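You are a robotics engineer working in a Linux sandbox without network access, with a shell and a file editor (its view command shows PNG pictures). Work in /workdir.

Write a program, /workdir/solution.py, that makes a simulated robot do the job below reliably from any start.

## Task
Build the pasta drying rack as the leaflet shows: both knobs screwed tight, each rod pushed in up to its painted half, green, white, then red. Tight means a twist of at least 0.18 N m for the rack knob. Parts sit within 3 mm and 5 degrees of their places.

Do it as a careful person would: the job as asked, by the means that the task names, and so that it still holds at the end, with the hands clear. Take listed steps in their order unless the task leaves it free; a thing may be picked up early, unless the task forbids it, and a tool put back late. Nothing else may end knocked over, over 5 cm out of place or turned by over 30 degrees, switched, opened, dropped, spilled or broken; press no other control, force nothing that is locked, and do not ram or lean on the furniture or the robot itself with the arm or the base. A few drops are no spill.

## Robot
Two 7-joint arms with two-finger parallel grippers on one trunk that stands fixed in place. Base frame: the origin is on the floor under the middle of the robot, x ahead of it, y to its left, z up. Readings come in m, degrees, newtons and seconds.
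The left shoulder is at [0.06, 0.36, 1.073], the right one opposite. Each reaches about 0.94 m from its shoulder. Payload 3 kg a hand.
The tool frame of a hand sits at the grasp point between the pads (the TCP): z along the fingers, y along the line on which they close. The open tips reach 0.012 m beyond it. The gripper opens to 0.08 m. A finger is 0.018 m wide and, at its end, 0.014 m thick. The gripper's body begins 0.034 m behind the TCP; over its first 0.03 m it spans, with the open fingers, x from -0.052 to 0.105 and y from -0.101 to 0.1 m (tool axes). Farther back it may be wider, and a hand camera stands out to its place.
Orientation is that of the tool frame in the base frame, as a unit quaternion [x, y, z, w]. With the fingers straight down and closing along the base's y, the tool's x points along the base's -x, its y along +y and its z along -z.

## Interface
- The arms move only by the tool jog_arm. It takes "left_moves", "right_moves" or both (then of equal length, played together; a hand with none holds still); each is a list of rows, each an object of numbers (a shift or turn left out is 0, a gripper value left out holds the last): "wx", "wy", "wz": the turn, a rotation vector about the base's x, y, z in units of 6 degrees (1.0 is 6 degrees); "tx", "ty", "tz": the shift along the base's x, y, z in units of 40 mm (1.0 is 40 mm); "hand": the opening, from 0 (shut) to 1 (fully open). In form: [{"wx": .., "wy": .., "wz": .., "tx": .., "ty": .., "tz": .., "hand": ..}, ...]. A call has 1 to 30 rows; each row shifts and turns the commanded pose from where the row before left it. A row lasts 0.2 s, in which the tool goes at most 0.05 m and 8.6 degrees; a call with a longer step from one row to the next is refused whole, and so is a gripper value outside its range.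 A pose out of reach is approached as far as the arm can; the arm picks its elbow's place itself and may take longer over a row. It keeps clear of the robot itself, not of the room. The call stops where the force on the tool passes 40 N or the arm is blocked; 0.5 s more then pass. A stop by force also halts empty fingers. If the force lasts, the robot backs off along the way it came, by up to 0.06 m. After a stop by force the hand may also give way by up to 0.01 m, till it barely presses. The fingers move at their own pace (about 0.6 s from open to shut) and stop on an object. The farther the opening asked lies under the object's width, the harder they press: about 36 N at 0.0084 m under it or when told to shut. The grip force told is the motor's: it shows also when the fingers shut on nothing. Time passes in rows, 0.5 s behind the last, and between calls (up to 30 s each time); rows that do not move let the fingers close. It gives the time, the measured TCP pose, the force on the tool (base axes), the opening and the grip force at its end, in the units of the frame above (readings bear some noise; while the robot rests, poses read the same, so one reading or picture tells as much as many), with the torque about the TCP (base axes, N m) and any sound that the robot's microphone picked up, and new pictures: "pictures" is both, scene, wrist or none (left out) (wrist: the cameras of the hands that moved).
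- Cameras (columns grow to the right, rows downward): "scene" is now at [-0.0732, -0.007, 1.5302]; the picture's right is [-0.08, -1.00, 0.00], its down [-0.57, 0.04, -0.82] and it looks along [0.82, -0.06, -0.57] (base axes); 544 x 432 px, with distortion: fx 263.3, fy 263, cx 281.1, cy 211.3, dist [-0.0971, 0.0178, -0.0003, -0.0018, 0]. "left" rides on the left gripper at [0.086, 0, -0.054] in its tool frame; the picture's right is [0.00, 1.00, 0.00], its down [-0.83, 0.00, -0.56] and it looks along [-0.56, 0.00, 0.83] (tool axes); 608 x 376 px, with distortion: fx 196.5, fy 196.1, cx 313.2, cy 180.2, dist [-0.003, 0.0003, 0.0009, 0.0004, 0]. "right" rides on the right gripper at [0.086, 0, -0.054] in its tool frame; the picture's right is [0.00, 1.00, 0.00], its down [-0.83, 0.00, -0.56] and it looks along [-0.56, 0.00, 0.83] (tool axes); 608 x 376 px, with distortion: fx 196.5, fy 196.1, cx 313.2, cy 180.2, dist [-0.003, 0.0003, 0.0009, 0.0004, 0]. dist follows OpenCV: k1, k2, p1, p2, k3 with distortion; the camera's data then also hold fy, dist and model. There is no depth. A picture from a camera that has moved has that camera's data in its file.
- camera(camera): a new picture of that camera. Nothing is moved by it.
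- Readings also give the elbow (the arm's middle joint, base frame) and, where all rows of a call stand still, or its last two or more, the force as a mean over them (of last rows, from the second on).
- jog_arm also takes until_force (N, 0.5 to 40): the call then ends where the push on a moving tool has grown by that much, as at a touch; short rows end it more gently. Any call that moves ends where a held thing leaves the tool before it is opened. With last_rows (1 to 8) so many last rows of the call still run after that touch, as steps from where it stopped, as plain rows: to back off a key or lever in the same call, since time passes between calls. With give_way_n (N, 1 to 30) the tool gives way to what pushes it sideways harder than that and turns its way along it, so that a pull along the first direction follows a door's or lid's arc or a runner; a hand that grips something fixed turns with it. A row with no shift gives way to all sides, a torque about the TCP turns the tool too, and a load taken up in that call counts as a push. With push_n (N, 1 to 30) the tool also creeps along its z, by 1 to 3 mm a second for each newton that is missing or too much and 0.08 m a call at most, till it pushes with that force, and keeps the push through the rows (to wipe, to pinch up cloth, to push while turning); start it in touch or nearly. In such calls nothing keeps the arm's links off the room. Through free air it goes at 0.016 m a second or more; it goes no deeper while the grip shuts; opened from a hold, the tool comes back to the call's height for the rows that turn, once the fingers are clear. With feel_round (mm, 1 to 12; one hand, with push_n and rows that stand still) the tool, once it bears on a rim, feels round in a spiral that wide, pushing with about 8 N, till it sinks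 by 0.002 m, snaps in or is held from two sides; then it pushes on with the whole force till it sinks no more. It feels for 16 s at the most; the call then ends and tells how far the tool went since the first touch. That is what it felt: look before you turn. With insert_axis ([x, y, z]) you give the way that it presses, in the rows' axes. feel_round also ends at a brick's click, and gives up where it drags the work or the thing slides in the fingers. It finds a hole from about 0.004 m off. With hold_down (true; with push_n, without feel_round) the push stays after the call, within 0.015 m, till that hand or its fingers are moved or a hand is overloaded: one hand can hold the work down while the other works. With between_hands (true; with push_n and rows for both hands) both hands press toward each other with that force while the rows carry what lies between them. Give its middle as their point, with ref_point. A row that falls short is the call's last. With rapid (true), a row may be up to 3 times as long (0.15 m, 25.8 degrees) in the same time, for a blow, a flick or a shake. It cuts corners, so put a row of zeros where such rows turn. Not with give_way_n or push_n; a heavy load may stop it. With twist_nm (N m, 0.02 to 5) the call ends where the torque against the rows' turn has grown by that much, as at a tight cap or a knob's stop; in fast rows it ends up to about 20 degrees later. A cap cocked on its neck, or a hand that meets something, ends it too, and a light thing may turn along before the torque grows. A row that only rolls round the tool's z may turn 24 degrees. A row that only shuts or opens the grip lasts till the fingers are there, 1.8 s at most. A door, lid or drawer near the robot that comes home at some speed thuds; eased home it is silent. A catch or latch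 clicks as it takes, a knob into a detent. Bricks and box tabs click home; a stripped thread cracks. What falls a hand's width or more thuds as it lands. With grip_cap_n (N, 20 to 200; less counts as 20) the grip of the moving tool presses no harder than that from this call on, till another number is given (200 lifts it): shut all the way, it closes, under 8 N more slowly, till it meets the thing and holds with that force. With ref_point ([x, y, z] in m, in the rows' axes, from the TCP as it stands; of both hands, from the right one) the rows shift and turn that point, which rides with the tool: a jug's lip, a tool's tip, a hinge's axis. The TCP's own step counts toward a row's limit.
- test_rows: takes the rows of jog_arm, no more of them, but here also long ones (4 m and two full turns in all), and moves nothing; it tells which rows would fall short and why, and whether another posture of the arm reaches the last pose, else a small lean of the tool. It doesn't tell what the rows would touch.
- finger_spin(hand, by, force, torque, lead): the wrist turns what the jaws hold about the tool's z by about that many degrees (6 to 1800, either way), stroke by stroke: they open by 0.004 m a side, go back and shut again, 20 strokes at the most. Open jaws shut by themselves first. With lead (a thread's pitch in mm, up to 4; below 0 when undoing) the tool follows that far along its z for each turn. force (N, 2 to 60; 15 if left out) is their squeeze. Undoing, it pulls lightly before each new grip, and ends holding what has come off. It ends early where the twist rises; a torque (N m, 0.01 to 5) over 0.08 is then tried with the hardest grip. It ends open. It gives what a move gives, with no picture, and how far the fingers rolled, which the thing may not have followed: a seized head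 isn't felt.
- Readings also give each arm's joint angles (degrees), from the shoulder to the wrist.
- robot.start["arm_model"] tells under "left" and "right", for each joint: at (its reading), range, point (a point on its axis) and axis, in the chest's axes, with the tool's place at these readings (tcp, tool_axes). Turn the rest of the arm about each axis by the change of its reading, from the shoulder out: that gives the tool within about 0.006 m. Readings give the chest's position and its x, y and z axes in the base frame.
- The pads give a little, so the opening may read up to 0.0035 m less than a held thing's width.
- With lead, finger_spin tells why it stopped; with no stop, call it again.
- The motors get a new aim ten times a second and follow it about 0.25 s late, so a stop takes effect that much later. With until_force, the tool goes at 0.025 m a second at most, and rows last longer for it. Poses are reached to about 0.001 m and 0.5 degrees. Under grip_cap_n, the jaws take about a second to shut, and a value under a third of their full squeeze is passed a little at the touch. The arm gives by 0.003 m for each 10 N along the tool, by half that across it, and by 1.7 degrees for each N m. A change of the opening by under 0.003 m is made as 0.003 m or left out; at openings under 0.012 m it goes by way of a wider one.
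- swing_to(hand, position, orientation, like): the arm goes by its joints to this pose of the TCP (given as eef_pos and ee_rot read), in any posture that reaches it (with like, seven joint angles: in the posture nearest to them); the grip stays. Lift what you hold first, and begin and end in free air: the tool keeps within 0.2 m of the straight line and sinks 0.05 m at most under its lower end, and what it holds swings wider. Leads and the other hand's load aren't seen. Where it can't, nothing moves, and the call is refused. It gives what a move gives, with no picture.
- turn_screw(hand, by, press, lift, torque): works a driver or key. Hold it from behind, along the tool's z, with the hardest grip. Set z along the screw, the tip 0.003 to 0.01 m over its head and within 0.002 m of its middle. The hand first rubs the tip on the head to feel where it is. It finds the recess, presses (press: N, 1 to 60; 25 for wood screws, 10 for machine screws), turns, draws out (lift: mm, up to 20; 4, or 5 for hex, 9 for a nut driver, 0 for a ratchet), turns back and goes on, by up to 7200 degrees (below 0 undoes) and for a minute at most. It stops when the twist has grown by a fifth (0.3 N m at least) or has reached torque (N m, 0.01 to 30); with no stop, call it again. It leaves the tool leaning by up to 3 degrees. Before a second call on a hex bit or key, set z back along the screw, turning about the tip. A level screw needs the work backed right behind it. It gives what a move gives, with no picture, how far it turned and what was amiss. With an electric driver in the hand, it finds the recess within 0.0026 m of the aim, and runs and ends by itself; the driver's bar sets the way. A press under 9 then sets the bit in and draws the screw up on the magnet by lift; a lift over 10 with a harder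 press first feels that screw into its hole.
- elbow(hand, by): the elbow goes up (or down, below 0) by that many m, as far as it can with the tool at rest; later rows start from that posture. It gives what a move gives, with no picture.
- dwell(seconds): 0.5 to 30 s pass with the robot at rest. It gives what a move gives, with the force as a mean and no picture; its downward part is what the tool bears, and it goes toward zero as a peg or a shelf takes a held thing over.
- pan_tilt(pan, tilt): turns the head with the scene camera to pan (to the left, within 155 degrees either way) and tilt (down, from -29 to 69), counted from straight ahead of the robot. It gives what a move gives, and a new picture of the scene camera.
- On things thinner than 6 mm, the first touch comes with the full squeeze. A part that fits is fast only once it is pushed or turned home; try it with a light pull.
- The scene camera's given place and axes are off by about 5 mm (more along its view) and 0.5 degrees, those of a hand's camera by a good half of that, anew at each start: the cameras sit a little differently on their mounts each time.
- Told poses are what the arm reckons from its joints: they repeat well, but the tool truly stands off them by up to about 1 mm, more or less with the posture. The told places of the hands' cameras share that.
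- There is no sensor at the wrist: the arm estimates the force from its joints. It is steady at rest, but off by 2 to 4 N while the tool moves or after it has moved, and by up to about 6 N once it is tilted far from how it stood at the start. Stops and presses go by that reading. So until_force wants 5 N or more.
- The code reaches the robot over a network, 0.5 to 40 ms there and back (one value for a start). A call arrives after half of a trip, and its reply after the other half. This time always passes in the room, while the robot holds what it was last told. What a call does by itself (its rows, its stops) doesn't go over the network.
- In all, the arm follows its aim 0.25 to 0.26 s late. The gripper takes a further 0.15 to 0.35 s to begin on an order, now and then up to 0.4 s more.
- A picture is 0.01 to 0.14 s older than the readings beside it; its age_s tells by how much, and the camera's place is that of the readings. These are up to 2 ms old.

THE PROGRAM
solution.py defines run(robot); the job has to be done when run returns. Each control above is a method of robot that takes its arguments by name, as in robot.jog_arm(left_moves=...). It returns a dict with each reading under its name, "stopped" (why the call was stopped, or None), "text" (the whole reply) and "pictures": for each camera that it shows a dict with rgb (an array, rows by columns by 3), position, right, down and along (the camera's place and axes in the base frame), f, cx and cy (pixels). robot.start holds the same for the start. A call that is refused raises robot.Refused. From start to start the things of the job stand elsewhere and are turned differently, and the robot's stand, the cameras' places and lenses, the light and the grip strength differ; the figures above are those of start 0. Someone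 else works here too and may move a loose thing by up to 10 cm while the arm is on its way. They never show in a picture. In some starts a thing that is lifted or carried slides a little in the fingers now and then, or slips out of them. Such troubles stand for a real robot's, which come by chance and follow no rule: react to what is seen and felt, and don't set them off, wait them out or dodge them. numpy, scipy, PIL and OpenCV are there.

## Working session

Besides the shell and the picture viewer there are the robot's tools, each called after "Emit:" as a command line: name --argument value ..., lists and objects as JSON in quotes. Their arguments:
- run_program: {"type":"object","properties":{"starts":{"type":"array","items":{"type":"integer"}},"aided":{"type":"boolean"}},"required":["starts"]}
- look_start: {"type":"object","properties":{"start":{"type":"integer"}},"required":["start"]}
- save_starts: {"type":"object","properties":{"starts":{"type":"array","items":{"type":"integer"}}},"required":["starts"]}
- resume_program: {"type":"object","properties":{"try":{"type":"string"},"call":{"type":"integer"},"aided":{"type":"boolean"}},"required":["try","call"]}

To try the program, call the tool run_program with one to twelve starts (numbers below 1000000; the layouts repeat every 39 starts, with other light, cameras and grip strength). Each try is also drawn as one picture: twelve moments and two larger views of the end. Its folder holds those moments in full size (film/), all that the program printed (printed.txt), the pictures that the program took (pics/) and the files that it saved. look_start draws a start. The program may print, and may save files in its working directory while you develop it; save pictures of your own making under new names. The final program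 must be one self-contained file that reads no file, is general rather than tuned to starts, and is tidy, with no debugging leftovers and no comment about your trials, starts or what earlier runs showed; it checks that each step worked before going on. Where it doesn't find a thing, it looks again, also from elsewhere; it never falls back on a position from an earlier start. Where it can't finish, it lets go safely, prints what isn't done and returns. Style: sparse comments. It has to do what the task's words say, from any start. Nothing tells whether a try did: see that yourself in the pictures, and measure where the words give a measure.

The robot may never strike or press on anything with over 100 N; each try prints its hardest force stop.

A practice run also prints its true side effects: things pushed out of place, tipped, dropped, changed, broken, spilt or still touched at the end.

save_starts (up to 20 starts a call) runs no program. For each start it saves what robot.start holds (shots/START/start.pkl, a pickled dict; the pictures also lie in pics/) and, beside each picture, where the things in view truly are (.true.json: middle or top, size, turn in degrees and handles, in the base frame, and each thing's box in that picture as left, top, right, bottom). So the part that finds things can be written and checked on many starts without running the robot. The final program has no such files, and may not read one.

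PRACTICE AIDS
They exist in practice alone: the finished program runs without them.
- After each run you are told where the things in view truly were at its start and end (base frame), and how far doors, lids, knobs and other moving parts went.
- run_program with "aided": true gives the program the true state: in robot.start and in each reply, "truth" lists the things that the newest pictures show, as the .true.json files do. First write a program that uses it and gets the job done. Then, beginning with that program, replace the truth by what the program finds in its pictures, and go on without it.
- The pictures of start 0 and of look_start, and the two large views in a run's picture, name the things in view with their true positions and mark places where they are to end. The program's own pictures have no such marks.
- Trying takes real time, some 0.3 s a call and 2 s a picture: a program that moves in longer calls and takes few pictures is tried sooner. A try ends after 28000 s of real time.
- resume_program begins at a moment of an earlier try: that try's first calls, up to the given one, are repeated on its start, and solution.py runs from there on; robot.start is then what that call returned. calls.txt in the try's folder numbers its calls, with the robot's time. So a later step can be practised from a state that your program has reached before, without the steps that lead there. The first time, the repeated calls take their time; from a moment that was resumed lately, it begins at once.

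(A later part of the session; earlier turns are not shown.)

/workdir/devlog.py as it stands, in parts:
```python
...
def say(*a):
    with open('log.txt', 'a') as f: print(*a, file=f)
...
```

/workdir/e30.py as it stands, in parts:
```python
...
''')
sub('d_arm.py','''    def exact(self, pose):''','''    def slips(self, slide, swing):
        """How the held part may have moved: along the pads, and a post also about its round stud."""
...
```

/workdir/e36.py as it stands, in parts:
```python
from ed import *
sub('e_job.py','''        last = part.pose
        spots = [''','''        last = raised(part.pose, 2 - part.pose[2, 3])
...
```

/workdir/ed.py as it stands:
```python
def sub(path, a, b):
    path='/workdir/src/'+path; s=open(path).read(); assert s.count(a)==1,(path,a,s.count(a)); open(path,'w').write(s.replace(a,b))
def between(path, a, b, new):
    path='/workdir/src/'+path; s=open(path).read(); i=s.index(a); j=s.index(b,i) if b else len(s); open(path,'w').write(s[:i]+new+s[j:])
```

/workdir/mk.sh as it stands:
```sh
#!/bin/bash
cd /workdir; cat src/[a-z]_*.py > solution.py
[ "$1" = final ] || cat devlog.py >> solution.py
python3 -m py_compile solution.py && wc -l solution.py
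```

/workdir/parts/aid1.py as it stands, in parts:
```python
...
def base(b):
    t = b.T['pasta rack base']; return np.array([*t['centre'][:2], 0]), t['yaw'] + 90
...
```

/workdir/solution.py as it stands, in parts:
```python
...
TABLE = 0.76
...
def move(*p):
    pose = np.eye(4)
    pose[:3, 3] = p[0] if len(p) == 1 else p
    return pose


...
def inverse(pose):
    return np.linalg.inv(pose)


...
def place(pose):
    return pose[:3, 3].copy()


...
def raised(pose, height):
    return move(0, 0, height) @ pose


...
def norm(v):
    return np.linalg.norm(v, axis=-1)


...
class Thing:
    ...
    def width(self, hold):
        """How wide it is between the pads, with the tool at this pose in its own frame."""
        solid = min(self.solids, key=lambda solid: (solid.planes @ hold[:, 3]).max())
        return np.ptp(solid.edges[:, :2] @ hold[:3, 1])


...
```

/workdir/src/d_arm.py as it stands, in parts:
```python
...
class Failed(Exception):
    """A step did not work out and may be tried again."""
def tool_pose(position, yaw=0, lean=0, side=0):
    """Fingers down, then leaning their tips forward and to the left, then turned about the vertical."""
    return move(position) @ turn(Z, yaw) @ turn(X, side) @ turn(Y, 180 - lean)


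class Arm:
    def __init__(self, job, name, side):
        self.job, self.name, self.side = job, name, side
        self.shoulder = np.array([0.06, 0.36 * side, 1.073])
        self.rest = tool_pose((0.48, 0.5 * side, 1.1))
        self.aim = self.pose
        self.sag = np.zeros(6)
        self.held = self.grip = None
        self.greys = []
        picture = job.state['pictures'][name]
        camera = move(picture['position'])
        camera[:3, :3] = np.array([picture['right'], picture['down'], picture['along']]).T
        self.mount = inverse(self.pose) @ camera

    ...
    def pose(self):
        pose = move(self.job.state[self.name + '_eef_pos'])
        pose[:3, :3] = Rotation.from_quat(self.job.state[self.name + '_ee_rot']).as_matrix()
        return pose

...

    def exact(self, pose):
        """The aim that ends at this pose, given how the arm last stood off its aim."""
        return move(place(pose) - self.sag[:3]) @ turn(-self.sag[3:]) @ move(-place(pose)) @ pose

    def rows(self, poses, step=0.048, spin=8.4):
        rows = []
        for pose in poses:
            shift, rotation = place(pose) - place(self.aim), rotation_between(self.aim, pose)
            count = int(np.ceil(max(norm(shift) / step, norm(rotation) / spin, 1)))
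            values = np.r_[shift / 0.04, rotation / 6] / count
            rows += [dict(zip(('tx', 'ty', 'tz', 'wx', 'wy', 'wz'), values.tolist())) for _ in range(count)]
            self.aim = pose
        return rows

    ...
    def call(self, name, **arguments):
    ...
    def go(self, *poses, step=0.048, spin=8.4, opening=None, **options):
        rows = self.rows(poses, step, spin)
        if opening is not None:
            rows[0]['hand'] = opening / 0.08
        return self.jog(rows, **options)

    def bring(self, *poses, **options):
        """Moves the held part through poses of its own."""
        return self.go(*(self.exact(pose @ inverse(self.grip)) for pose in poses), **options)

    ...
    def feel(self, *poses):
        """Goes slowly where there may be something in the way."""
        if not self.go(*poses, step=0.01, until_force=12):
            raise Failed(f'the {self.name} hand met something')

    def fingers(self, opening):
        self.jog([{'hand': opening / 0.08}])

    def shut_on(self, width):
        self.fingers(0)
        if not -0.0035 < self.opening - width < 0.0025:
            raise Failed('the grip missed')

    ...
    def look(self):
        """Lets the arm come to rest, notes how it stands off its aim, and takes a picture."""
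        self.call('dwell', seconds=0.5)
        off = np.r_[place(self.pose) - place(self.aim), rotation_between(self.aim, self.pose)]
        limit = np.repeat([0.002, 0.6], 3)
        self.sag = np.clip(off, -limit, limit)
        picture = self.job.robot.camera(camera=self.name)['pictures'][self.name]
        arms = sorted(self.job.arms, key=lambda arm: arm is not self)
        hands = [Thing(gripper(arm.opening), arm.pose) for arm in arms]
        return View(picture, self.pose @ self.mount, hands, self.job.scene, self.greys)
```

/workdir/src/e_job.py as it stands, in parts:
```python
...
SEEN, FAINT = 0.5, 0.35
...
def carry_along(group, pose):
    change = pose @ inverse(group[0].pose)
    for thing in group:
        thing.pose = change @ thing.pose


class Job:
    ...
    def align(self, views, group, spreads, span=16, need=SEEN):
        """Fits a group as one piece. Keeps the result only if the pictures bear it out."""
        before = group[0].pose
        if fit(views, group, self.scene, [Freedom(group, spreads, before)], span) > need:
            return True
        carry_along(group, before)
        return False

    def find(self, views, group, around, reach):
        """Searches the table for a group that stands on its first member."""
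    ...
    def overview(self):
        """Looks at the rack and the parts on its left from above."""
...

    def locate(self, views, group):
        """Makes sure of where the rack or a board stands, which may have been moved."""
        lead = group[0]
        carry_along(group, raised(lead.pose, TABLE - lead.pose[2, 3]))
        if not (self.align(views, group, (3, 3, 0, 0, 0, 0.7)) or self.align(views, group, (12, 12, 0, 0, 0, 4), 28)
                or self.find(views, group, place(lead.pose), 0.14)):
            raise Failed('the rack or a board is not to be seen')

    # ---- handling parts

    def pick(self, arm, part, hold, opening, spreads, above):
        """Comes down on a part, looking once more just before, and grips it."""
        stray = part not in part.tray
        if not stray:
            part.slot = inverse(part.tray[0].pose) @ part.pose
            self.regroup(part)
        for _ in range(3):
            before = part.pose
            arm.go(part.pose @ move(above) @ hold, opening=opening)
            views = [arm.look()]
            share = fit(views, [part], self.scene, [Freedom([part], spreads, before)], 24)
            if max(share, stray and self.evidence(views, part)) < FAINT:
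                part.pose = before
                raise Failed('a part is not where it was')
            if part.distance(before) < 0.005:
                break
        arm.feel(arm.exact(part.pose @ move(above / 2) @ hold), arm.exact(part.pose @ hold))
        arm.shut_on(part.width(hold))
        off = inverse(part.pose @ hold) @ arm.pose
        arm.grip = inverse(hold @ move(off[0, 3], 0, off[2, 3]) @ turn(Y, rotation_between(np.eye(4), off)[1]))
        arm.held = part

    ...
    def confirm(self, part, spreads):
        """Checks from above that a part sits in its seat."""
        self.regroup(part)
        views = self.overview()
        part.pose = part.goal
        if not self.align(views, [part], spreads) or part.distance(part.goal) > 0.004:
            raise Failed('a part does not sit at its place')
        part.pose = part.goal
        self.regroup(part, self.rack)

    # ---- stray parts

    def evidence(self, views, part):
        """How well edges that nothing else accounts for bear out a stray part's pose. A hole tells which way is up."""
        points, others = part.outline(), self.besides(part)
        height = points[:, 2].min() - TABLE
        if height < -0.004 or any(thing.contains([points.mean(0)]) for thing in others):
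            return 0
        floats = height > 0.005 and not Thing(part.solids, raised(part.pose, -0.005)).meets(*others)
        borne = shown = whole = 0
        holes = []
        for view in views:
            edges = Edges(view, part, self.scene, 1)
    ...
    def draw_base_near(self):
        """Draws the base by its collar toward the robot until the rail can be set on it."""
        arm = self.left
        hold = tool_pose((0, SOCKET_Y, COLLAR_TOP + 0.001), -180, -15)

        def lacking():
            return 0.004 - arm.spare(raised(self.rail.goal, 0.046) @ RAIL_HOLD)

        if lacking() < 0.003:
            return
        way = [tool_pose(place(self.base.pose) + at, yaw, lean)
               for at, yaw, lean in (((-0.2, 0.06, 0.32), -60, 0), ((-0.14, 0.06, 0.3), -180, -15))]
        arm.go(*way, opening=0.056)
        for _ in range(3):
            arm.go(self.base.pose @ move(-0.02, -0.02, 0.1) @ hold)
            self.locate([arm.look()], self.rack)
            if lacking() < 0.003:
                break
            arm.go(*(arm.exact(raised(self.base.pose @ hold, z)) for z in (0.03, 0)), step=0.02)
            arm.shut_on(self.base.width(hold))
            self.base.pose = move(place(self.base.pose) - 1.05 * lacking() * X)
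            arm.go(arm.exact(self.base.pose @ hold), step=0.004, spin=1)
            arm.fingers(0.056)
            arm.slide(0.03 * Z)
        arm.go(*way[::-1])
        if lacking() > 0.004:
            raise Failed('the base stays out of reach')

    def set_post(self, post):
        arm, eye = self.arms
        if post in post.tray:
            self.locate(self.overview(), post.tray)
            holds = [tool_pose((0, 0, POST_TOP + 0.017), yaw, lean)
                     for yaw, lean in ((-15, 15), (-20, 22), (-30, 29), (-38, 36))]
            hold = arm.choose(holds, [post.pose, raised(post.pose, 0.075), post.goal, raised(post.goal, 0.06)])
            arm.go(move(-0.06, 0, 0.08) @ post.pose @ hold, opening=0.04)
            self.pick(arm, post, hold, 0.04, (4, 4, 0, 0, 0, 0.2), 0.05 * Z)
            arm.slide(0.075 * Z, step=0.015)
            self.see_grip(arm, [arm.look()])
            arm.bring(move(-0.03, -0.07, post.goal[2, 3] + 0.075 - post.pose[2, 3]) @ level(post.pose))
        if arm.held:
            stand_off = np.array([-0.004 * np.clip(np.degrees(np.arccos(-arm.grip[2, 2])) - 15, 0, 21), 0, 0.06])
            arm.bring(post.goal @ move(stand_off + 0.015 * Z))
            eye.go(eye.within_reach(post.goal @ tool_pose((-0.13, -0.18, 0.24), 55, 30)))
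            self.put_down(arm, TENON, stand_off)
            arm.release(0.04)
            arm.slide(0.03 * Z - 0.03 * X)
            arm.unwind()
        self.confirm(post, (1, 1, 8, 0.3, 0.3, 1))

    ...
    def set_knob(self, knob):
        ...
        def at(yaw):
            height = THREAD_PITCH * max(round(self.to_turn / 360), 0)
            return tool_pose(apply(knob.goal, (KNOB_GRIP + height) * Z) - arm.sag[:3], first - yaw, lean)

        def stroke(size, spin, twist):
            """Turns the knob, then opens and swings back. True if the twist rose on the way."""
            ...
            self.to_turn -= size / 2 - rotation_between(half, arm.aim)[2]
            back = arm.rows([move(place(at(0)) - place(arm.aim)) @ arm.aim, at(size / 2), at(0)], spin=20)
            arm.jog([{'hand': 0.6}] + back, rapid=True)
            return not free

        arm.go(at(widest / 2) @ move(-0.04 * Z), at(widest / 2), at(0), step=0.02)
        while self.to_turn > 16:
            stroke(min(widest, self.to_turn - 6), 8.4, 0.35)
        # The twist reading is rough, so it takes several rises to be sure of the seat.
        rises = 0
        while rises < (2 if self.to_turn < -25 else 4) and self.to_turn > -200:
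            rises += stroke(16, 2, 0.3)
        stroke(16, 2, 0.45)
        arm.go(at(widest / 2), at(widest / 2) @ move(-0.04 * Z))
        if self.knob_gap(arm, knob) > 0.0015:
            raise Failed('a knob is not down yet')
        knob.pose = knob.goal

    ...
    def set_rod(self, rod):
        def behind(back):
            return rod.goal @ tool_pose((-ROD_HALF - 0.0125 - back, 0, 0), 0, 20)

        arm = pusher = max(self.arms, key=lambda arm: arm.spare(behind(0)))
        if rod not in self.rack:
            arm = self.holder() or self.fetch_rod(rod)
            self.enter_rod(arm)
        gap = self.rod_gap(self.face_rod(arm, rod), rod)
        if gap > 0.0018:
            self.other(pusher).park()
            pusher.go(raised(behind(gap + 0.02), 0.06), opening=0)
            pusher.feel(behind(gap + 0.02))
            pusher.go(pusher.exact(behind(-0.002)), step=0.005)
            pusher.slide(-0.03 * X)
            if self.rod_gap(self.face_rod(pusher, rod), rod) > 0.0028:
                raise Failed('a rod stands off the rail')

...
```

```bash
cd /workdir && cat > p1.py <<'E'
from ed import *
sub('d_arm.py','''        self.sag = np.zeros(6)
''','')
between('d_arm.py','    def exact(self','    def rows(self','')
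sub('d_arm.py','self.go(*(self.exact(pose @ inverse(self.grip)) for pose in poses), **options)','self.go(*(pose @ inverse(self.grip) for pose in poses), **options)')
between('d_arm.py','        """Lets the arm come to rest','        picture = self.job.robot.camera','''        """Lets the arm come to rest, reckons its further moves from where it truly stands, and takes a picture."""
        self.call('dwell', seconds=0.5)
        self.aim = self.pose
''')
sub('e_job.py','arm.feel(arm.exact(part.pose @ move(above / 2) @ hold), arm.exact(part.pose @ hold))','arm.feel(part.pose @ move(above / 2) @ hold, part.pose @ hold)')
between('e_job.py','''        if lacking() < 0.003:
            return
''','    def set_post(','''        self.overview()
        if lacking() < 0.003:
            return
        way = [tool_pose(place(self.base.pose) + at, yaw, lean)
               for at, yaw, lean in (((-0.2, 0.06, 0.32), -60, 0), ((-0.14, 0.06, 0.3), -180, -15))]
        arm.go(*way, self.base.pose @ move(-0.02, -0.02, 0.1) @ hold, opening=0.056)
        self.locate([arm.look()], self.rack, FAINT)
        arm.go(raised(self.base.pose @ hold, 0.04))
        arm.feel(self.base.pose @ hold)
        arm.shut_on(self.base.width(hold))
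        self.base.pose = move(place(self.base.pose) - 1.05 * lacking() * X)
        arm.go(self.base.pose @ hold, step=0.004, spin=1)
        arm.fingers(0.056)
        arm.go(raised(arm.aim, 0.04), *way[::-1])
        self.overview()
        if lacking() > 0.004:
            raise Failed('the base is still out of reach')

''')
between('e_job.py','    def locate(self','    # ---- handling parts','''    def locate(self, views, group, need=SEEN):
        """Makes sure of where the rack or a board stands, which may have been moved."""
        lead = group[0]
        carry_along(group, raised(lead.pose, TABLE - lead.pose[2, 3]))
        if not (self.align(views, group, (3, 3, 0, 0, 0, 0.7), need=need)
                or self.align(views, group, (12, 12, 0, 0, 0, 4), 28)
                or self.find(views, group, place(lead.pose), 0.14)):
            raise Failed('the rack or a board is not to be seen')

''')
sub('e_job.py',' - arm.sag[:3], first - yaw',', first - yaw')
sub('e_job.py','pusher.go(pusher.exact(behind(-0.002)), step=0.005)','pusher.go(behind(-0.002), step=0.005)')
sub('e_job.py','rod), rod) > 0.0028:','rod), rod) > 0.004:')
between('e_job.py','        # The twist reading is rough','        arm.go(at(widest / 2), at(widest / 2) @ move','''        # The twist reading is rough: it takes several rises to be sure of the seat, and a large one to be sure that
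        # the knob is tight. Pads that slip on a seated knob have passed what is asked, too.
        rises = 0
        while rises < (2 if self.to_turn < -25 else 4) and self.to_turn > -500:
            rises += stroke(16, 2, 0.3)
        for _ in range(3):
            if stroke(16, 2, 0.65):
                break
''')
E
python3 p1.py && grep -n "sag\|exact" src/*.py devlog.py; cat > hook2.py <<'E'

# ---- practice hook: true knob angle after each late stroke; stop after the knobs
_jog = Arm.jog
def _jog2(self, rows, **o):
    r = _jog(self, rows, **o)
    if 'twist_nm' in o: self.last_twist = (o['twist_nm'], r, self.job.state[self.name + '_wrist_torque'][2])
    if o.get('rapid') and self.job.to_turn < 16:
        T = SPY.r.camera(camera=self.name)['truth']
        K = [t for t in T if t['name'] == 'rack knob']; R = [t for t in T if t['name'] == 'rack rail']
        k = min(K, key=lambda t: norm(np.array(t['centre']) - place(self.pose)))
        say('KNOB', self.name, '%.0f' % self.job.to_turn, *self.last_twist, k['yaw'], R[0]['yaw'] if R else None, k['centre'], k['tilt'])
    return r
Arm.jog = _jog2
_steps = Job.steps
Job.steps = lambda self: itertools.islice(_steps(self), 7)
E
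./mk.sh && cat hook2.py >> solution.py && python3 -m py_compile solution.py && sed -n 30,80p mock.py | cut -c1-200
```

```text
1519 solution.py
            f=f.f_back
        return '<'.join(o[:2]) if o else 'end'
    def warn(s,k,v): s.W[k]=min(s.W.get(k,9),v)
    def jog_arm(s,**kw):
        h='left' if 'left_moves' in kw else 'right'; arm=getattr(s.job,h); rows=kw[h+'_moves']; assert 1<=len(rows)<=30; stop=None; w=s.where(); s.n+=1; s.t+=.5
        if 'until_force' in kw:
            tot=sum(np.array([r['tx'],r['ty'],r['tz']]) for r in rows)*0.04; tot-=unit(tot)*0.005
            rows=[dict(zip(('tx','ty','tz'),tot/0.04/len(rows)))]*len(rows); stop='asked'
        for r in rows:
            d=np.array([r.get(k,0) for k in('tx','ty','tz')])*.04; a=np.array([r.get(k,0) for k in('wx','wy','wz')])*6; m=3 if kw.get('rapid') else 1
            assert norm(d)<=.05*m and norm(a)<=8.6*m,(w,r)
            s.t+=1.2 if len(r)==1 else .2
            P=s.P[h]; s.P[h]=P=move(place(P)+d)@turn(a)@move(-place(P))@P
            if 'hand' in r:
                o=r['hand']*.08
                if o==0:
                    t=min([t for t in s.job.scene if t not in s.job.boards],key=lambda t:dist(t,place(P)[None])); o=dict(base=.039,post=.0073,rail=.026,knob=.031).get(label(t),.014)
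                s.st[h+'_opening']=o
            sp=arm.spare(P)
            if sp<0.004: s.warn((w,'reach'),sp)
            if s.job.rods[0].solids is ROD[OTHER]: continue
            B=apply(P,BODY); F=apply(P,fingers(s.st[h+'_opening']))
            if B[:,2].min()<TABLE+.012: s.warn((w,'table'),B[:,2].min()-TABLE)
            o='left' if h=='right' else 'right'
            dd=norm(B[::7,None]-apply(s.P[o],BODY[::7])).min()
            if dd<0.05: s.warn((w,'other hand'),dd)
            H=None
            if arm.held: H=apply(P@arm.grip,np.vstack([np.linspace(q.edges[:,0],q.edges[:,1],8).reshape(-1,3) for q in arm.held.solids]))
            for t in s.job.scene:
                if t is arm.held: continue
                x=dist(t,B)
                if x<0.008: s.warn((w,'body',label(t)),x)
                x=dist(t,F)
                if x<0.002 and dist(t,place(P)[None])>0.003: s.warn((w,'finger',label(t)),x)
                if H is not None:
                    x=dist(t,H)
                    if x<0.006: s.warn((w,'held '+label(arm.held),label(t)),x)
        s.st=dict(s.st); s.st[h+'_eef_pos']=place(s.P[h]); s.st[h+'_ee_rot']=Rotation.from_matrix(s.P[h][:3,:3]).as_quat(); s.st['stopped']=stop; s.st['text']=stop or ''
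        return s.st
def look(self): self.job.robot.pics+=1; self.job.robot.t+=1; return None
def mfit(views,things,scene,freedoms,*a,**k):
    if len(things)==1 and things[0].solids is KNOB and freedoms[0].spreads[2]==0.004 and freedoms[0].spreads[3]==0:
        k=things[0]; k.n=getattr(k,'n',0)+1; k.pose=raised(k.pose,THREAD_LENGTH/2*(1 if k.n==1 else -1))
    return 1.0
def mfind(self,views,g,*a):
    T=self.robot.T; rail=T['rail'][0].pose
    if g[0].solids is BASE: p=move(rail[0,3]+.138,rail[1,3],TABLE)
    elif g[0].solids is RAIL_BOARD: p=move(rail[0,3],rail[1,3],TABLE)
    elif g[0].solids is POST_BOARD: p=raised(min(T['post'],key=lambda t:t.pose[0,3]).pose,0)@move(-HOLDERS[0][0],-HOLDERS[0][1],0); p[2,3]=TABLE
    else: p=sorted(T['white'],key=lambda t:t.pose[1,3])[1].pose.copy(); p=level(p); p[2,3]=TABLE
    carry_along(g,p); return True
```

Emit:
run_program --starts '[165,169,172,187,176,179,104,44,156,184,163,116]' --aided true

```text
start 165: the program ran to its end; ended at 616 s after 316 calls; force stops 0; side effects: none; picture: runs/027_start165/film.png
truly, at the start (base frame, m): rack post middle [0.78, 0.345, 0.89], turned -89.0 degrees; rack post middle [0.852, 0.346, 0.89], turned -89.0 degrees; rack rail middle [0.732, 0.083, 0.797], turned -90.0 degrees; green drying rod middle [0.769, -0.158, 0.79], turned -88.0 degrees; green drying rod middle [0.773, -0.3, 0.79], turned -88.0 degrees; white drying rod middle [0.768, -0.122, 0.79], turned -88.0 degrees; white drying rod middle [0.771, -0.23, 0.79], turned -88.0 degrees; white drying rod middle [0.774, -0.338, 0.79], turned -88.0 degrees; red drying rod middle [0.77, -0.194, 0.79], turned -88.0 degrees; red drying rod middle [0.772, -0.266, 0.79], turned -88.0 degrees;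 rack knob middle [0.699, 0.423, 0.807], turned -89.0 degrees; rack knob middle [0.701, 0.343, 0.807], turned -89.0 degrees; rail board middle [0.732, 0.083, 0.771], turned -90.0 degrees; rod board middle [0.771, -0.229, 0.774], turned -88.0 degrees; post board middle [0.774, 0.399, 0.783], turned -89.0 degrees
truly, at the end (base frame, m): rack post middle [0.833, -0.055, 0.882], turned -93.0 degrees; rack post middle [0.84, 0.225, 0.882], turned -93.0 degrees; rack rail middle [0.836, 0.085, 0.973], turned -91.0 degrees; green drying rod middle [0.769, -0.158, 0.79], turned -88.0 degrees; green drying rod middle [0.773, -0.3, 0.79], turned -88.0 degrees; white drying rod middle [0.768, -0.122, 0.79], turned -88.0 degrees; white drying rod middle [0.771, -0.23, 0.79], turned -88.0 degrees; white drying rod middle [0.774, -0.338, 0.79], turned -88.0 degrees; red drying rod middle [0.77, -0.194, 0.79], turned -88.0 degrees; red drying rod middle [0.772, -0.266, 0.79], turned -88.0 degrees; rack knob middle [0.833, -0.055, 1.002], turned -53.0 degrees; rack knob middle [0.84, 0.225, 1.002], turned -77.0 degrees
The rack is built.

start 169: the program ran to its end; ended at 586 s after 305 calls; force stops 0; side effects: none; picture: runs/027_start169/film.png
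truly, at the start (base frame, m): rack post middle [0.724, 0.445, 0.89], turned -88.0 degrees; rack post middle [0.796, 0.447, 0.89], turned -88.0 degrees; rack rail middle [0.682, 0.183, 0.797], turned -90.0 degrees; green drying rod middle [0.735, -0.066, 0.79], turned -90.0 degrees; green drying rod middle [0.735, -0.208, 0.79], turned -90.0 degrees; white drying rod middle [0.735, -0.03, 0.79], turned -90.0 degrees; white drying rod middle [0.735, -0.138, 0.79], turned -90.0 degrees; white drying rod middle [0.735, -0.246, 0.79], turned -90.0 degrees; red drying rod middle [0.735, -0.102, 0.79], turned -90.0 degrees; red drying rod middle [0.735, -0.174, 0.79], turned -90.0 degrees; rack knob middle [0.642, 0.523, 0.807], turned -88.0 degrees; rack knob middle [0.645, 0.443, 0.807], turned -88.0 degrees; rod board middle [0.735, -0.137, 0.774], turned -90.0 degrees; rail board middle [0.682, 0.183, 0.771], turned -90.0 degrees; post board middle [0.718, 0.5, 0.783], turned -88.0 degrees; pasta rack base middle [0.82, 0.183, 0.779], turned -90.0 degrees
truly, at the end (base frame, m): rack post middle [0.819, 0.044, 0.881], turned -92.0 degrees; rack post middle [0.823, 0.324, 0.881], turned -92.0 degrees; rack rail middle [0.821, 0.185, 0.973], turned -91.0 degrees; green drying rod middle [0.735, -0.066, 0.79], turned -90.0 degrees; green drying rod middle [0.735, -0.208, 0.79], turned -90.0 degrees; white drying rod middle [0.735, -0.03, 0.79], turned -90.0 degrees; white drying rod middle [0.735, -0.138, 0.79], turned -90.0 degrees; white drying rod middle [0.735, -0.246, 0.79], turned -90.0 degrees; red drying rod middle [0.735, -0.102, 0.79], turned -90.0 degrees; red drying rod middle [0.735, -0.174, 0.79], turned -90.0 degrees; rack knob middle [0.819, 0.044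, 1.001], turned -70.0 degrees; rack knob middle [0.823, 0.324, 1.001], turned -78.0 degrees; post board middle [0.718, 0.5, 0.783], turned -88.0 degrees
The rack is built.

start 172: the program ran to its end; ended at 642 s after 343 calls; force stops 0; side effects: none; picture: runs/027_start172/film.png
truly, at the start (base frame, m): rack post middle [0.789, 0.448, 0.89], turned -90.0 degrees; rack post middle [0.861, 0.448, 0.89], turned -90.0 degrees; rack rail middle [0.732, 0.183, 0.797], turned -90.0 degrees; green drying rod middle [0.767, -0.061, 0.79], turned -92.0 degrees; green drying rod middle [0.762, -0.202, 0.79], turned -92.0 degrees; white drying rod middle [0.768, -0.025, 0.79], turned -92.0 degrees; white drying rod middle [0.764, -0.133, 0.79], turned -92.0 degrees; white drying rod middle [0.761, -0.241, 0.79], turned -92.0 degrees; red drying rod middle [0.765, -0.097, 0.79], turned -92.0 degrees; red drying rod middle [0.763, -0.169, 0.79], turned -92.0 degrees; rack knob middle [0.71, 0.528, 0.807], turned -90.0 degrees; rack knob middle [0.71, 0.448, 0.807], turned -90.0 degrees; rod board middle [0.764, -0.131, 0.774], turned -92.0 degrees; rail board middle [0.732, 0.183, 0.771], turned -90.0 degrees
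truly, at the end (base frame, m): rack post middle [0.85, 0.042, 0.881], turned -91.0 degrees; rack post middle [0.849, 0.322, 0.882], turned -91.0 degrees; rack rail middle [0.849, 0.182, 0.973], turned -90.0 degrees; green drying rod middle [0.767, -0.061, 0.79], turned -92.0 degrees; green drying rod middle [0.762, -0.202, 0.79], turned -92.0 degrees; white drying rod middle [0.768, -0.025, 0.79], turned -92.0 degrees; white drying rod middle [0.764, -0.133, 0.79], turned -92.0 degrees; white drying rod middle [0.761, -0.241, 0.79], turned -92.0 degrees; red drying rod middle [0.765, -0.097, 0.79], turned -92.0 degrees; red drying rod middle [0.763, -0.169, 0.79], turned -92.0 degrees; rack knob middle [0.85, 0.042, 1.001], turned -59.0 degrees; rack knob middle [0.849, 0.322, 1.001], turned -68.0 degrees; post board middle [0.785, 0.503, 0.783], turned -90.0 degrees
The rack is built.

start 187: the program ran to its end; ended at 577 s after 307 calls; force stops 0; side effects: none; picture: runs/027_start187/film.png
truly, at the start (base frame, m): rack post middle [0.739, 0.398, 0.89], turned -90.0 degrees; rack post middle [0.811, 0.398, 0.89], turned -90.0 degrees; rack rail middle [0.682, 0.133, 0.797], turned -90.0 degrees; green drying rod middle [0.735, -0.116, 0.79], turned -90.0 degrees; green drying rod middle [0.735, -0.258, 0.79], turned -90.0 degrees; white drying rod middle [0.735, -0.08, 0.79], turned -90.0 degrees; white drying rod middle [0.735, -0.188, 0.79], turned -90.0 degrees; white drying rod middle [0.735, -0.296, 0.79], turned -90.0 degrees; red drying rod middle [0.735, -0.152, 0.79], turned -90.0 degrees; red drying rod middle [0.735, -0.224, 0.79], turned -90.0 degrees; rack knob middle [0.66, 0.478, 0.807], turned -90.0 degrees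; rack knob middle [0.66, 0.398, 0.807], turned -90.0 degrees; rail board middle [0.682, 0.133, 0.771], turned -90.0 degrees; rod board middle [0.735, -0.187, 0.774], turned -90.0 degrees
truly, at the end (base frame, m): rack post middle [0.819, -0.007, 0.882], turned -92.0 degrees; rack post middle [0.821, 0.273, 0.882], turned -92.0 degrees; rack rail middle [0.821, 0.134, 0.973], turned -91.0 degrees; green drying rod middle [0.735, -0.116, 0.79], turned -90.0 degrees; green drying rod middle [0.735, -0.258, 0.79], turned -90.0 degrees; white drying rod middle [0.735, -0.08, 0.79], turned -90.0 degrees; white drying rod middle [0.735, -0.188, 0.79], turned -90.0 degrees; white drying rod middle [0.735, -0.296, 0.79], turned -90.0 degrees; red drying rod middle [0.735, -0.152, 0.79], turned -90.0 degrees; red drying rod middle [0.735, -0.224, 0.79], turned -90.0 degrees; rack knob middle [0.819, -0.007, 1.001], turned -72.0 degrees; rack knob middle [0.822, 0.273, 1.001], turned -90.0 degrees; post board middle [0.735, 0.453, 0.783], turned -90.0 degrees
The rack is built.

start 176: the program ran to its end; ended at 554 s after 278 calls; force stops 0; side effects: none; picture: runs/027_start176/film.png
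truly, at the start (base frame, m): rack post middle [0.739, 0.348, 0.89], turned -90.0 degrees; rack post middle [0.811, 0.348, 0.89], turned -90.0 degrees; rack rail middle [0.682, 0.083, 0.797], turned -90.0 degrees; green drying rod middle [0.735, -0.166, 0.79], turned -90.0 degrees; green drying rod middle [0.735, -0.308, 0.79], turned -90.0 degrees; white drying rod middle [0.735, -0.13, 0.79], turned -90.0 degrees; white drying rod middle [0.735, -0.238, 0.79], turned -90.0 degrees; white drying rod middle [0.735, -0.346, 0.79], turned -90.0 degrees; red drying rod middle [0.735, -0.202, 0.79], turned -90.0 degrees; red drying rod middle [0.735, -0.274, 0.79], turned -90.0 degrees; rack knob middle [0.66, 0.428, 0.807], turned -90.0 degrees; rack knob middle [0.66, 0.348, 0.807], turned -90.0 degrees; rail board middle [0.682, 0.083, 0.771], turned -90.0 degrees; post board middle [0.735, 0.403, 0.783], turned -90.0 degrees; rod board middle [0.735, -0.237, 0.774], turned -90.0 degrees
truly, at the end (base frame, m): rack post middle [0.82, -0.057, 0.881], turned -91.0 degrees; rack post middle [0.82, 0.223, 0.881], turned -91.0 degrees; rack rail middle [0.82, 0.083, 0.973], turned -90.0 degrees; green drying rod middle [0.735, -0.166, 0.79], turned -90.0 degrees; green drying rod middle [0.735, -0.308, 0.79], turned -90.0 degrees; white drying rod middle [0.735, -0.13, 0.79], turned -90.0 degrees; white drying rod middle [0.735, -0.238, 0.79], turned -90.0 degrees; white drying rod middle [0.735, -0.346, 0.79], turned -90.0 degrees; red drying rod middle [0.735, -0.202, 0.79], turned -90.0 degrees; red drying rod middle [0.735, -0.274, 0.79], turned -90.0 degrees; rack knob middle [0.82, -0.057, 1.001], turned -66.0 degrees; rack knob middle [0.82, 0.223, 1.001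], turned -90.0 degrees; post board middle [0.735, 0.403, 0.783], turned -90.0 degrees
The rack is built.

start 179: the program ran to its end; ended at 674 s after 366 calls; force stops 0; side effects: none; picture: runs/027_start179/film.png
truly, at the start (base frame, m): rack post middle [0.789, 0.398, 0.89], turned -90.0 degrees; rack post middle [0.861, 0.398, 0.89], turned -90.0 degrees; rack rail middle [0.732, 0.133, 0.797], turned -90.0 degrees; green drying rod middle [0.785, -0.116, 0.79], turned -90.0 degrees; green drying rod middle [0.785, -0.258, 0.79], turned -90.0 degrees; white drying rod middle [0.785, -0.08, 0.79], turned -90.0 degrees; white drying rod middle [0.785, -0.188, 0.79], turned -90.0 degrees; white drying rod middle [0.785, -0.296, 0.79], turned -90.0 degrees; red drying rod middle [0.785, -0.152, 0.79], turned -90.0 degrees; red drying rod middle [0.785, -0.224, 0.79], turned -90.0 degrees; rack knob middle [0.71, 0.478, 0.807], turned -90.0 degrees; rack knob middle [0.71, 0.398, 0.807], turned -90.0 degrees; rod board middle [0.785, -0.187, 0.774], turned -90.0 degrees; rail board middle [0.732, 0.133, 0.771], turned -90.0 degrees; post board middle [0.785, 0.453, 0.783], turned -90.0 degrees
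truly, at the end (base frame, m): rack post middle [0.848, -0.006, 0.882], turned -91.0 degrees; rack post middle [0.847, 0.273, 0.882], turned -91.0 degrees; rack rail middle [0.848, 0.134, 0.973], turned -90.0 degrees; green drying rod middle [0.785, -0.116, 0.79], turned -90.0 degrees; green drying rod middle [0.785, -0.258, 0.79], turned -90.0 degrees; white drying rod middle [0.785, -0.08, 0.79], turned -90.0 degrees; white drying rod middle [0.785, -0.188, 0.79], turned -90.0 degrees; white drying rod middle [0.785, -0.296, 0.79], turned -90.0 degrees; red drying rod middle [0.785, -0.152, 0.79], turned -90.0 degrees; red drying rod middle [0.785, -0.224, 0.79], turned -90.0 degrees; rack knob middle [0.848, -0.006, 1.002], turned -56.0 degrees; rack knob middle [0.847, 0.273, 1.002], turned -63.0 degrees; post board middle [0.785, 0.453, 0.783], turned -90.0 degrees
The rack is built.

start 104: the program ran to its end; ended at 640 s after 347 calls; force stops 0; side effects: none; picture: runs/027_start104/film.png
truly, at the start (base frame, m): rack post middle [0.789, 0.448, 0.89], turned -90.0 degrees; rack post middle [0.861, 0.448, 0.89], turned -90.0 degrees; rack rail middle [0.732, 0.183, 0.797], turned -90.0 degrees; green drying rod middle [0.78, -0.062, 0.79], turned -91.0 degrees; green drying rod middle [0.776, -0.204, 0.79], turned -91.0 degrees; white drying rod middle [0.781, -0.026, 0.79], turned -91.0 degrees; white drying rod middle [0.778, -0.134, 0.79], turned -91.0 degrees; white drying rod middle [0.775, -0.242, 0.79], turned -91.0 degrees; red drying rod middle [0.779, -0.098, 0.79], turned -91.0 degrees; red drying rod middle [0.777, -0.17, 0.79], turned -91.0 degrees; rack knob middle [0.71, 0.528, 0.807], turned -90.0 degrees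; rack knob middle [0.71, 0.448, 0.807], turned -90.0 degrees; rod board middle [0.778, -0.133, 0.774], turned -91.0 degrees; rail board middle [0.732, 0.183, 0.771], turned -90.0 degrees
truly, at the end (base frame, m): rack post middle [0.847, 0.045, 0.882], turned -91.0 degrees; rack post middle [0.85, 0.326, 0.882], turned -92.0 degrees; rack rail middle [0.848, 0.186, 0.973], turned -90.0 degrees; green drying rod middle [0.78, -0.062, 0.79], turned -91.0 degrees; green drying rod middle [0.776, -0.204, 0.79], turned -91.0 degrees; white drying rod middle [0.781, -0.026, 0.79], turned -91.0 degrees; white drying rod middle [0.778, -0.134, 0.79], turned -91.0 degrees; white drying rod middle [0.775, -0.242, 0.79], turned -91.0 degrees; red drying rod middle [0.779, -0.098, 0.79], turned -91.0 degrees; red drying rod middle [0.777, -0.17, 0.79], turned -91.0 degrees; rack knob middle [0.847, 0.045, 1.002], turned -59.0 degrees; rack knob middle [0.85, 0.326, 1.002], turned -58.0 degrees; post board middle [0.785, 0.503, 0.783], turned -90.0 degrees
The rack is built.

start 44: the program ran to its end; ended at 580 s after 296 calls; force stops 0; side effects: none; picture: runs/027_start44/film.png
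truly, at the start (base frame, m): rack post middle [0.739, 0.298, 0.89], turned -90.0 degrees; rack post middle [0.811, 0.298, 0.89], turned -90.0 degrees; rack rail middle [0.682, 0.033, 0.797], turned -90.0 degrees; green drying rod middle [0.706, -0.207, 0.79], turned -91.0 degrees; green drying rod middle [0.702, -0.349, 0.79], turned -91.0 degrees; white drying rod middle [0.707, -0.171, 0.79], turned -91.0 degrees; white drying rod middle [0.704, -0.279, 0.79], turned -91.0 degrees; white drying rod middle [0.701, -0.387, 0.79], turned -91.0 degrees; red drying rod middle [0.705, -0.243, 0.79], turned -91.0 degrees; red drying rod middle [0.703, -0.315, 0.79], turned -91.0 degrees; rack knob middle [0.66, 0.378, 0.807], turned -90.0 degrees; rack knob middle [0.66, 0.298, 0.807], turned -90.0 degrees; rail board middle [0.682, 0.033, 0.771], turned -90.0 degrees; post board middle [0.735, 0.353, 0.783], turned -90.0 degrees; pasta rack base middle [0.82, 0.033, 0.779], turned -90.0 degrees; rod board middle [0.704, -0.278, 0.774], turned -91.0 degrees
truly, at the end (base frame, m): rack post middle [0.82, -0.107, 0.881], turned -91.0 degrees; rack post middle [0.82, 0.173, 0.881], turned -91.0 degrees; rack rail middle [0.819, 0.034, 0.973], turned -90.0 degrees; green drying rod middle [0.706, -0.207, 0.79], turned -91.0 degrees; green drying rod middle [0.702, -0.349, 0.79], turned -91.0 degrees; white drying rod middle [0.707, -0.171, 0.79], turned -91.0 degrees; white drying rod middle [0.704, -0.279, 0.79], turned -91.0 degrees; white drying rod middle [0.701, -0.387, 0.79], turned -91.0 degrees; red drying rod middle [0.705, -0.243, 0.79], turned -91.0 degrees; red drying rod middle [0.703, -0.315, 0.79], turned -91.0 degrees; rack knob middle [0.82, -0.107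, 1.001], turned -53.0 degrees; rack knob middle [0.82, 0.173, 1.001], turned -74.0 degrees; post board middle [0.735, 0.353, 0.783], turned -90.0 degrees
The rack is built.

start 156: the program ran to its end; ended at 579 s after 299 calls; force stops 0; side effects: none; picture: runs/027_start156/film.png
truly, at the start (base frame, m): rack post middle [0.739, 0.298, 0.89], turned -90.0 degrees; rack post middle [0.811, 0.298, 0.89], turned -90.0 degrees; rack rail middle [0.682, 0.033, 0.797], turned -90.0 degrees; green drying rod middle [0.715, -0.21, 0.79], turned -91.0 degrees; green drying rod middle [0.712, -0.352, 0.79], turned -91.0 degrees; white drying rod middle [0.715, -0.174, 0.79], turned -91.0 degrees; white drying rod middle [0.714, -0.282, 0.79], turned -91.0 degrees; white drying rod middle [0.712, -0.39, 0.79], turned -91.0 degrees; red drying rod middle [0.714, -0.246, 0.79], turned -91.0 degrees; red drying rod middle [0.713, -0.318, 0.79], turned -91.0 degrees; rack knob middle [0.66, 0.378, 0.807], turned -90.0 degrees; rack knob middle [0.66, 0.298, 0.807], turned -90.0 degrees; rail board middle [0.682, 0.033, 0.771], turned -90.0 degrees; pasta rack base middle [0.82, 0.033, 0.779], turned -90.0 degrees; post board middle [0.735, 0.353, 0.783], turned -90.0 degrees; rod board middle [0.714, -0.281, 0.774], turned -91.0 degrees
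truly, at the end (base frame, m): rack post middle [0.82, -0.107, 0.881], turned -91.0 degrees; rack post middle [0.82, 0.173, 0.881], turned -91.0 degrees; rack rail middle [0.82, 0.033, 0.973], turned -90.0 degrees; green drying rod middle [0.715, -0.21, 0.79], turned -91.0 degrees; green drying rod middle [0.712, -0.352, 0.79], turned -91.0 degrees; white drying rod middle [0.715, -0.174, 0.79], turned -91.0 degrees; white drying rod middle [0.714, -0.282, 0.79], turned -91.0 degrees; white drying rod middle [0.712, -0.39, 0.79], turned -91.0 degrees; red drying rod middle [0.714, -0.246, 0.79], turned -91.0 degrees; red drying rod middle [0.713, -0.318, 0.79], turned -91.0 degrees; rack knob middle [0.82, -0.107, 1.001], turned -51.0 degrees; rack knob middle [0.82, 0.173, 1.001], turned -71.0 degrees; post board middle [0.735, 0.353, 0.783], turned -90.0 degrees
The rack is built.

start 184: the program ran to its end; ended at 661 s after 343 calls; force stops 0; side effects: none; picture: runs/027_start184/film.png
truly, at the start (base frame, m): rack post middle [0.789, 0.448, 0.89], turned -90.0 degrees; rack post middle [0.861, 0.448, 0.89], turned -90.0 degrees; rack rail middle [0.732, 0.183, 0.797], turned -90.0 degrees; green drying rod middle [0.794, -0.056, 0.79], turned -89.0 degrees; green drying rod middle [0.796, -0.198, 0.79], turned -90.0 degrees; white drying rod middle [0.794, -0.02, 0.79], turned -89.0 degrees; white drying rod middle [0.795, -0.128, 0.79], turned -89.0 degrees; white drying rod middle [0.796, -0.236, 0.79], turned -89.0 degrees; red drying rod middle [0.795, -0.092, 0.79], turned -89.0 degrees; red drying rod middle [0.795, -0.164, 0.79], turned -89.0 degrees; rack knob middle [0.71, 0.528, 0.807], turned -90.0 degrees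; rack knob middle [0.71, 0.448, 0.807], turned -90.0 degrees; rail board middle [0.732, 0.183, 0.771], turned -90.0 degrees; rod board middle [0.795, -0.127, 0.774], turned -89.0 degrees
truly, at the end (base frame, m): rack post middle [0.853, 0.044, 0.881], turned -91.0 degrees; rack post middle [0.851, 0.324, 0.881], turned -91.0 degrees; rack rail middle [0.852, 0.184, 0.973], turned -89.0 degrees; green drying rod middle [0.794, -0.056, 0.79], turned -89.0 degrees; green drying rod middle [0.796, -0.198, 0.79], turned -90.0 degrees; white drying rod middle [0.794, -0.02, 0.79], turned -89.0 degrees; white drying rod middle [0.795, -0.128, 0.79], turned -89.0 degrees; white drying rod middle [0.796, -0.236, 0.79], turned -89.0 degrees; red drying rod middle [0.795, -0.092, 0.79], turned -89.0 degrees; red drying rod middle [0.795, -0.164, 0.79], turned -89.0 degrees; rack knob middle [0.853, 0.044, 1.001], turned -56.0 degrees; rack knob middle [0.851, 0.324, 1.001], turned -60.0 degrees; post board middle [0.785, 0.503, 0.783], turned -90.0 degrees
The rack is built.

start 163: the program ran to its end; ended at 609 s after 314 calls; force stops 0; side effects: none; picture: runs/027_start163/film.png
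truly, at the start (base frame, m): rack post middle [0.789, 0.298, 0.89], turned -90.0 degrees; rack post middle [0.861, 0.298, 0.89], turned -90.0 degrees; rack rail middle [0.732, 0.033, 0.797], turned -90.0 degrees; green drying rod middle [0.808, -0.21, 0.79], turned -89.0 degrees; green drying rod middle [0.809, -0.351, 0.79], turned -89.0 degrees; white drying rod middle [0.807, -0.174, 0.79], turned -89.0 degrees; white drying rod middle [0.808, -0.282, 0.79], turned -89.0 degrees; white drying rod middle [0.81, -0.39, 0.79], turned -89.0 degrees; red drying rod middle [0.808, -0.246, 0.79], turned -89.0 degrees; red drying rod middle [0.809, -0.318, 0.79], turned -89.0 degrees; rack knob middle [0.71, 0.378, 0.807], turned -90.0 degrees; rack knob middle [0.71, 0.298, 0.807], turned -90.0 degrees; rail board middle [0.732, 0.033, 0.771], turned -90.0 degrees; post board middle [0.785, 0.353, 0.783], turned -90.0 degrees; pasta rack base middle [0.87, 0.033, 0.779], turned -90.0 degrees
truly, at the end (base frame, m): rack post middle [0.832, -0.106, 0.881], turned -90.0 degrees; rack post middle [0.828, 0.174, 0.882], turned -90.0 degrees; rack rail middle [0.83, 0.034, 0.973], turned -89.0 degrees; green drying rod middle [0.808, -0.21, 0.79], turned -89.0 degrees; green drying rod middle [0.809, -0.351, 0.79], turned -89.0 degrees; white drying rod middle [0.807, -0.174, 0.79], turned -89.0 degrees; white drying rod middle [0.808, -0.282, 0.79], turned -89.0 degrees; white drying rod middle [0.81, -0.39, 0.79], turned -89.0 degrees; red drying rod middle [0.808, -0.246, 0.79], turned -89.0 degrees; red drying rod middle [0.809, -0.318, 0.79], turned -89.0 degrees; rack knob middle [0.832, -0.106, 1.001], turned -49.0 degrees; rack knob middle [0.828, 0.175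, 1.001], turned -70.0 degrees
The rack is built.

start 116: the program ran to its end; ended at 682 s after 362 calls; force stops 0; side effects: none; picture: runs/027_start116/film.png
truly, at the start (base frame, m): rack post middle [0.789, 0.398, 0.89], turned -90.0 degrees; rack post middle [0.861, 0.398, 0.89], turned -90.0 degrees; rack rail middle [0.732, 0.133, 0.797], turned -90.0 degrees; green drying rod middle [0.785, -0.116, 0.79], turned -90.0 degrees; green drying rod middle [0.785, -0.258, 0.79], turned -90.0 degrees; white drying rod middle [0.785, -0.08, 0.79], turned -90.0 degrees; white drying rod middle [0.785, -0.188, 0.79], turned -90.0 degrees; white drying rod middle [0.785, -0.296, 0.79], turned -90.0 degrees; red drying rod middle [0.785, -0.152, 0.79], turned -90.0 degrees; red drying rod middle [0.785, -0.224, 0.79], turned -90.0 degrees; rack knob middle [0.71, 0.478, 0.807], turned -90.0 degrees; rack knob middle [0.71, 0.398, 0.807], turned -90.0 degrees; rod board middle [0.785, -0.187, 0.774], turned -90.0 degrees; rail board middle [0.732, 0.133, 0.771], turned -90.0 degrees
truly, at the end (base frame, m): rack post middle [0.844, -0.007, 0.882], turned -92.0 degrees; rack post middle [0.848, 0.274, 0.882], turned -92.0 degrees; rack rail middle [0.845, 0.133, 0.973], turned -91.0 degrees; green drying rod middle [0.785, -0.116, 0.79], turned -90.0 degrees; green drying rod middle [0.785, -0.258, 0.79], turned -90.0 degrees; white drying rod middle [0.785, -0.08, 0.79], turned -90.0 degrees; white drying rod middle [0.785, -0.188, 0.79], turned -90.0 degrees; white drying rod middle [0.785, -0.296, 0.79], turned -90.0 degrees; red drying rod middle [0.785, -0.152, 0.79], turned -90.0 degrees; red drying rod middle [0.785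, -0.224, 0.79], turned -90.0 degrees; rack knob middle [0.844, -0.007, 1.001], turned -65.0 degrees; rack knob middle [0.848, 0.274, 1.001], turned -65.0 degrees; post board middle [0.785, 0.453, 0.783], turned -90.0 degrees
The rack is built.
```

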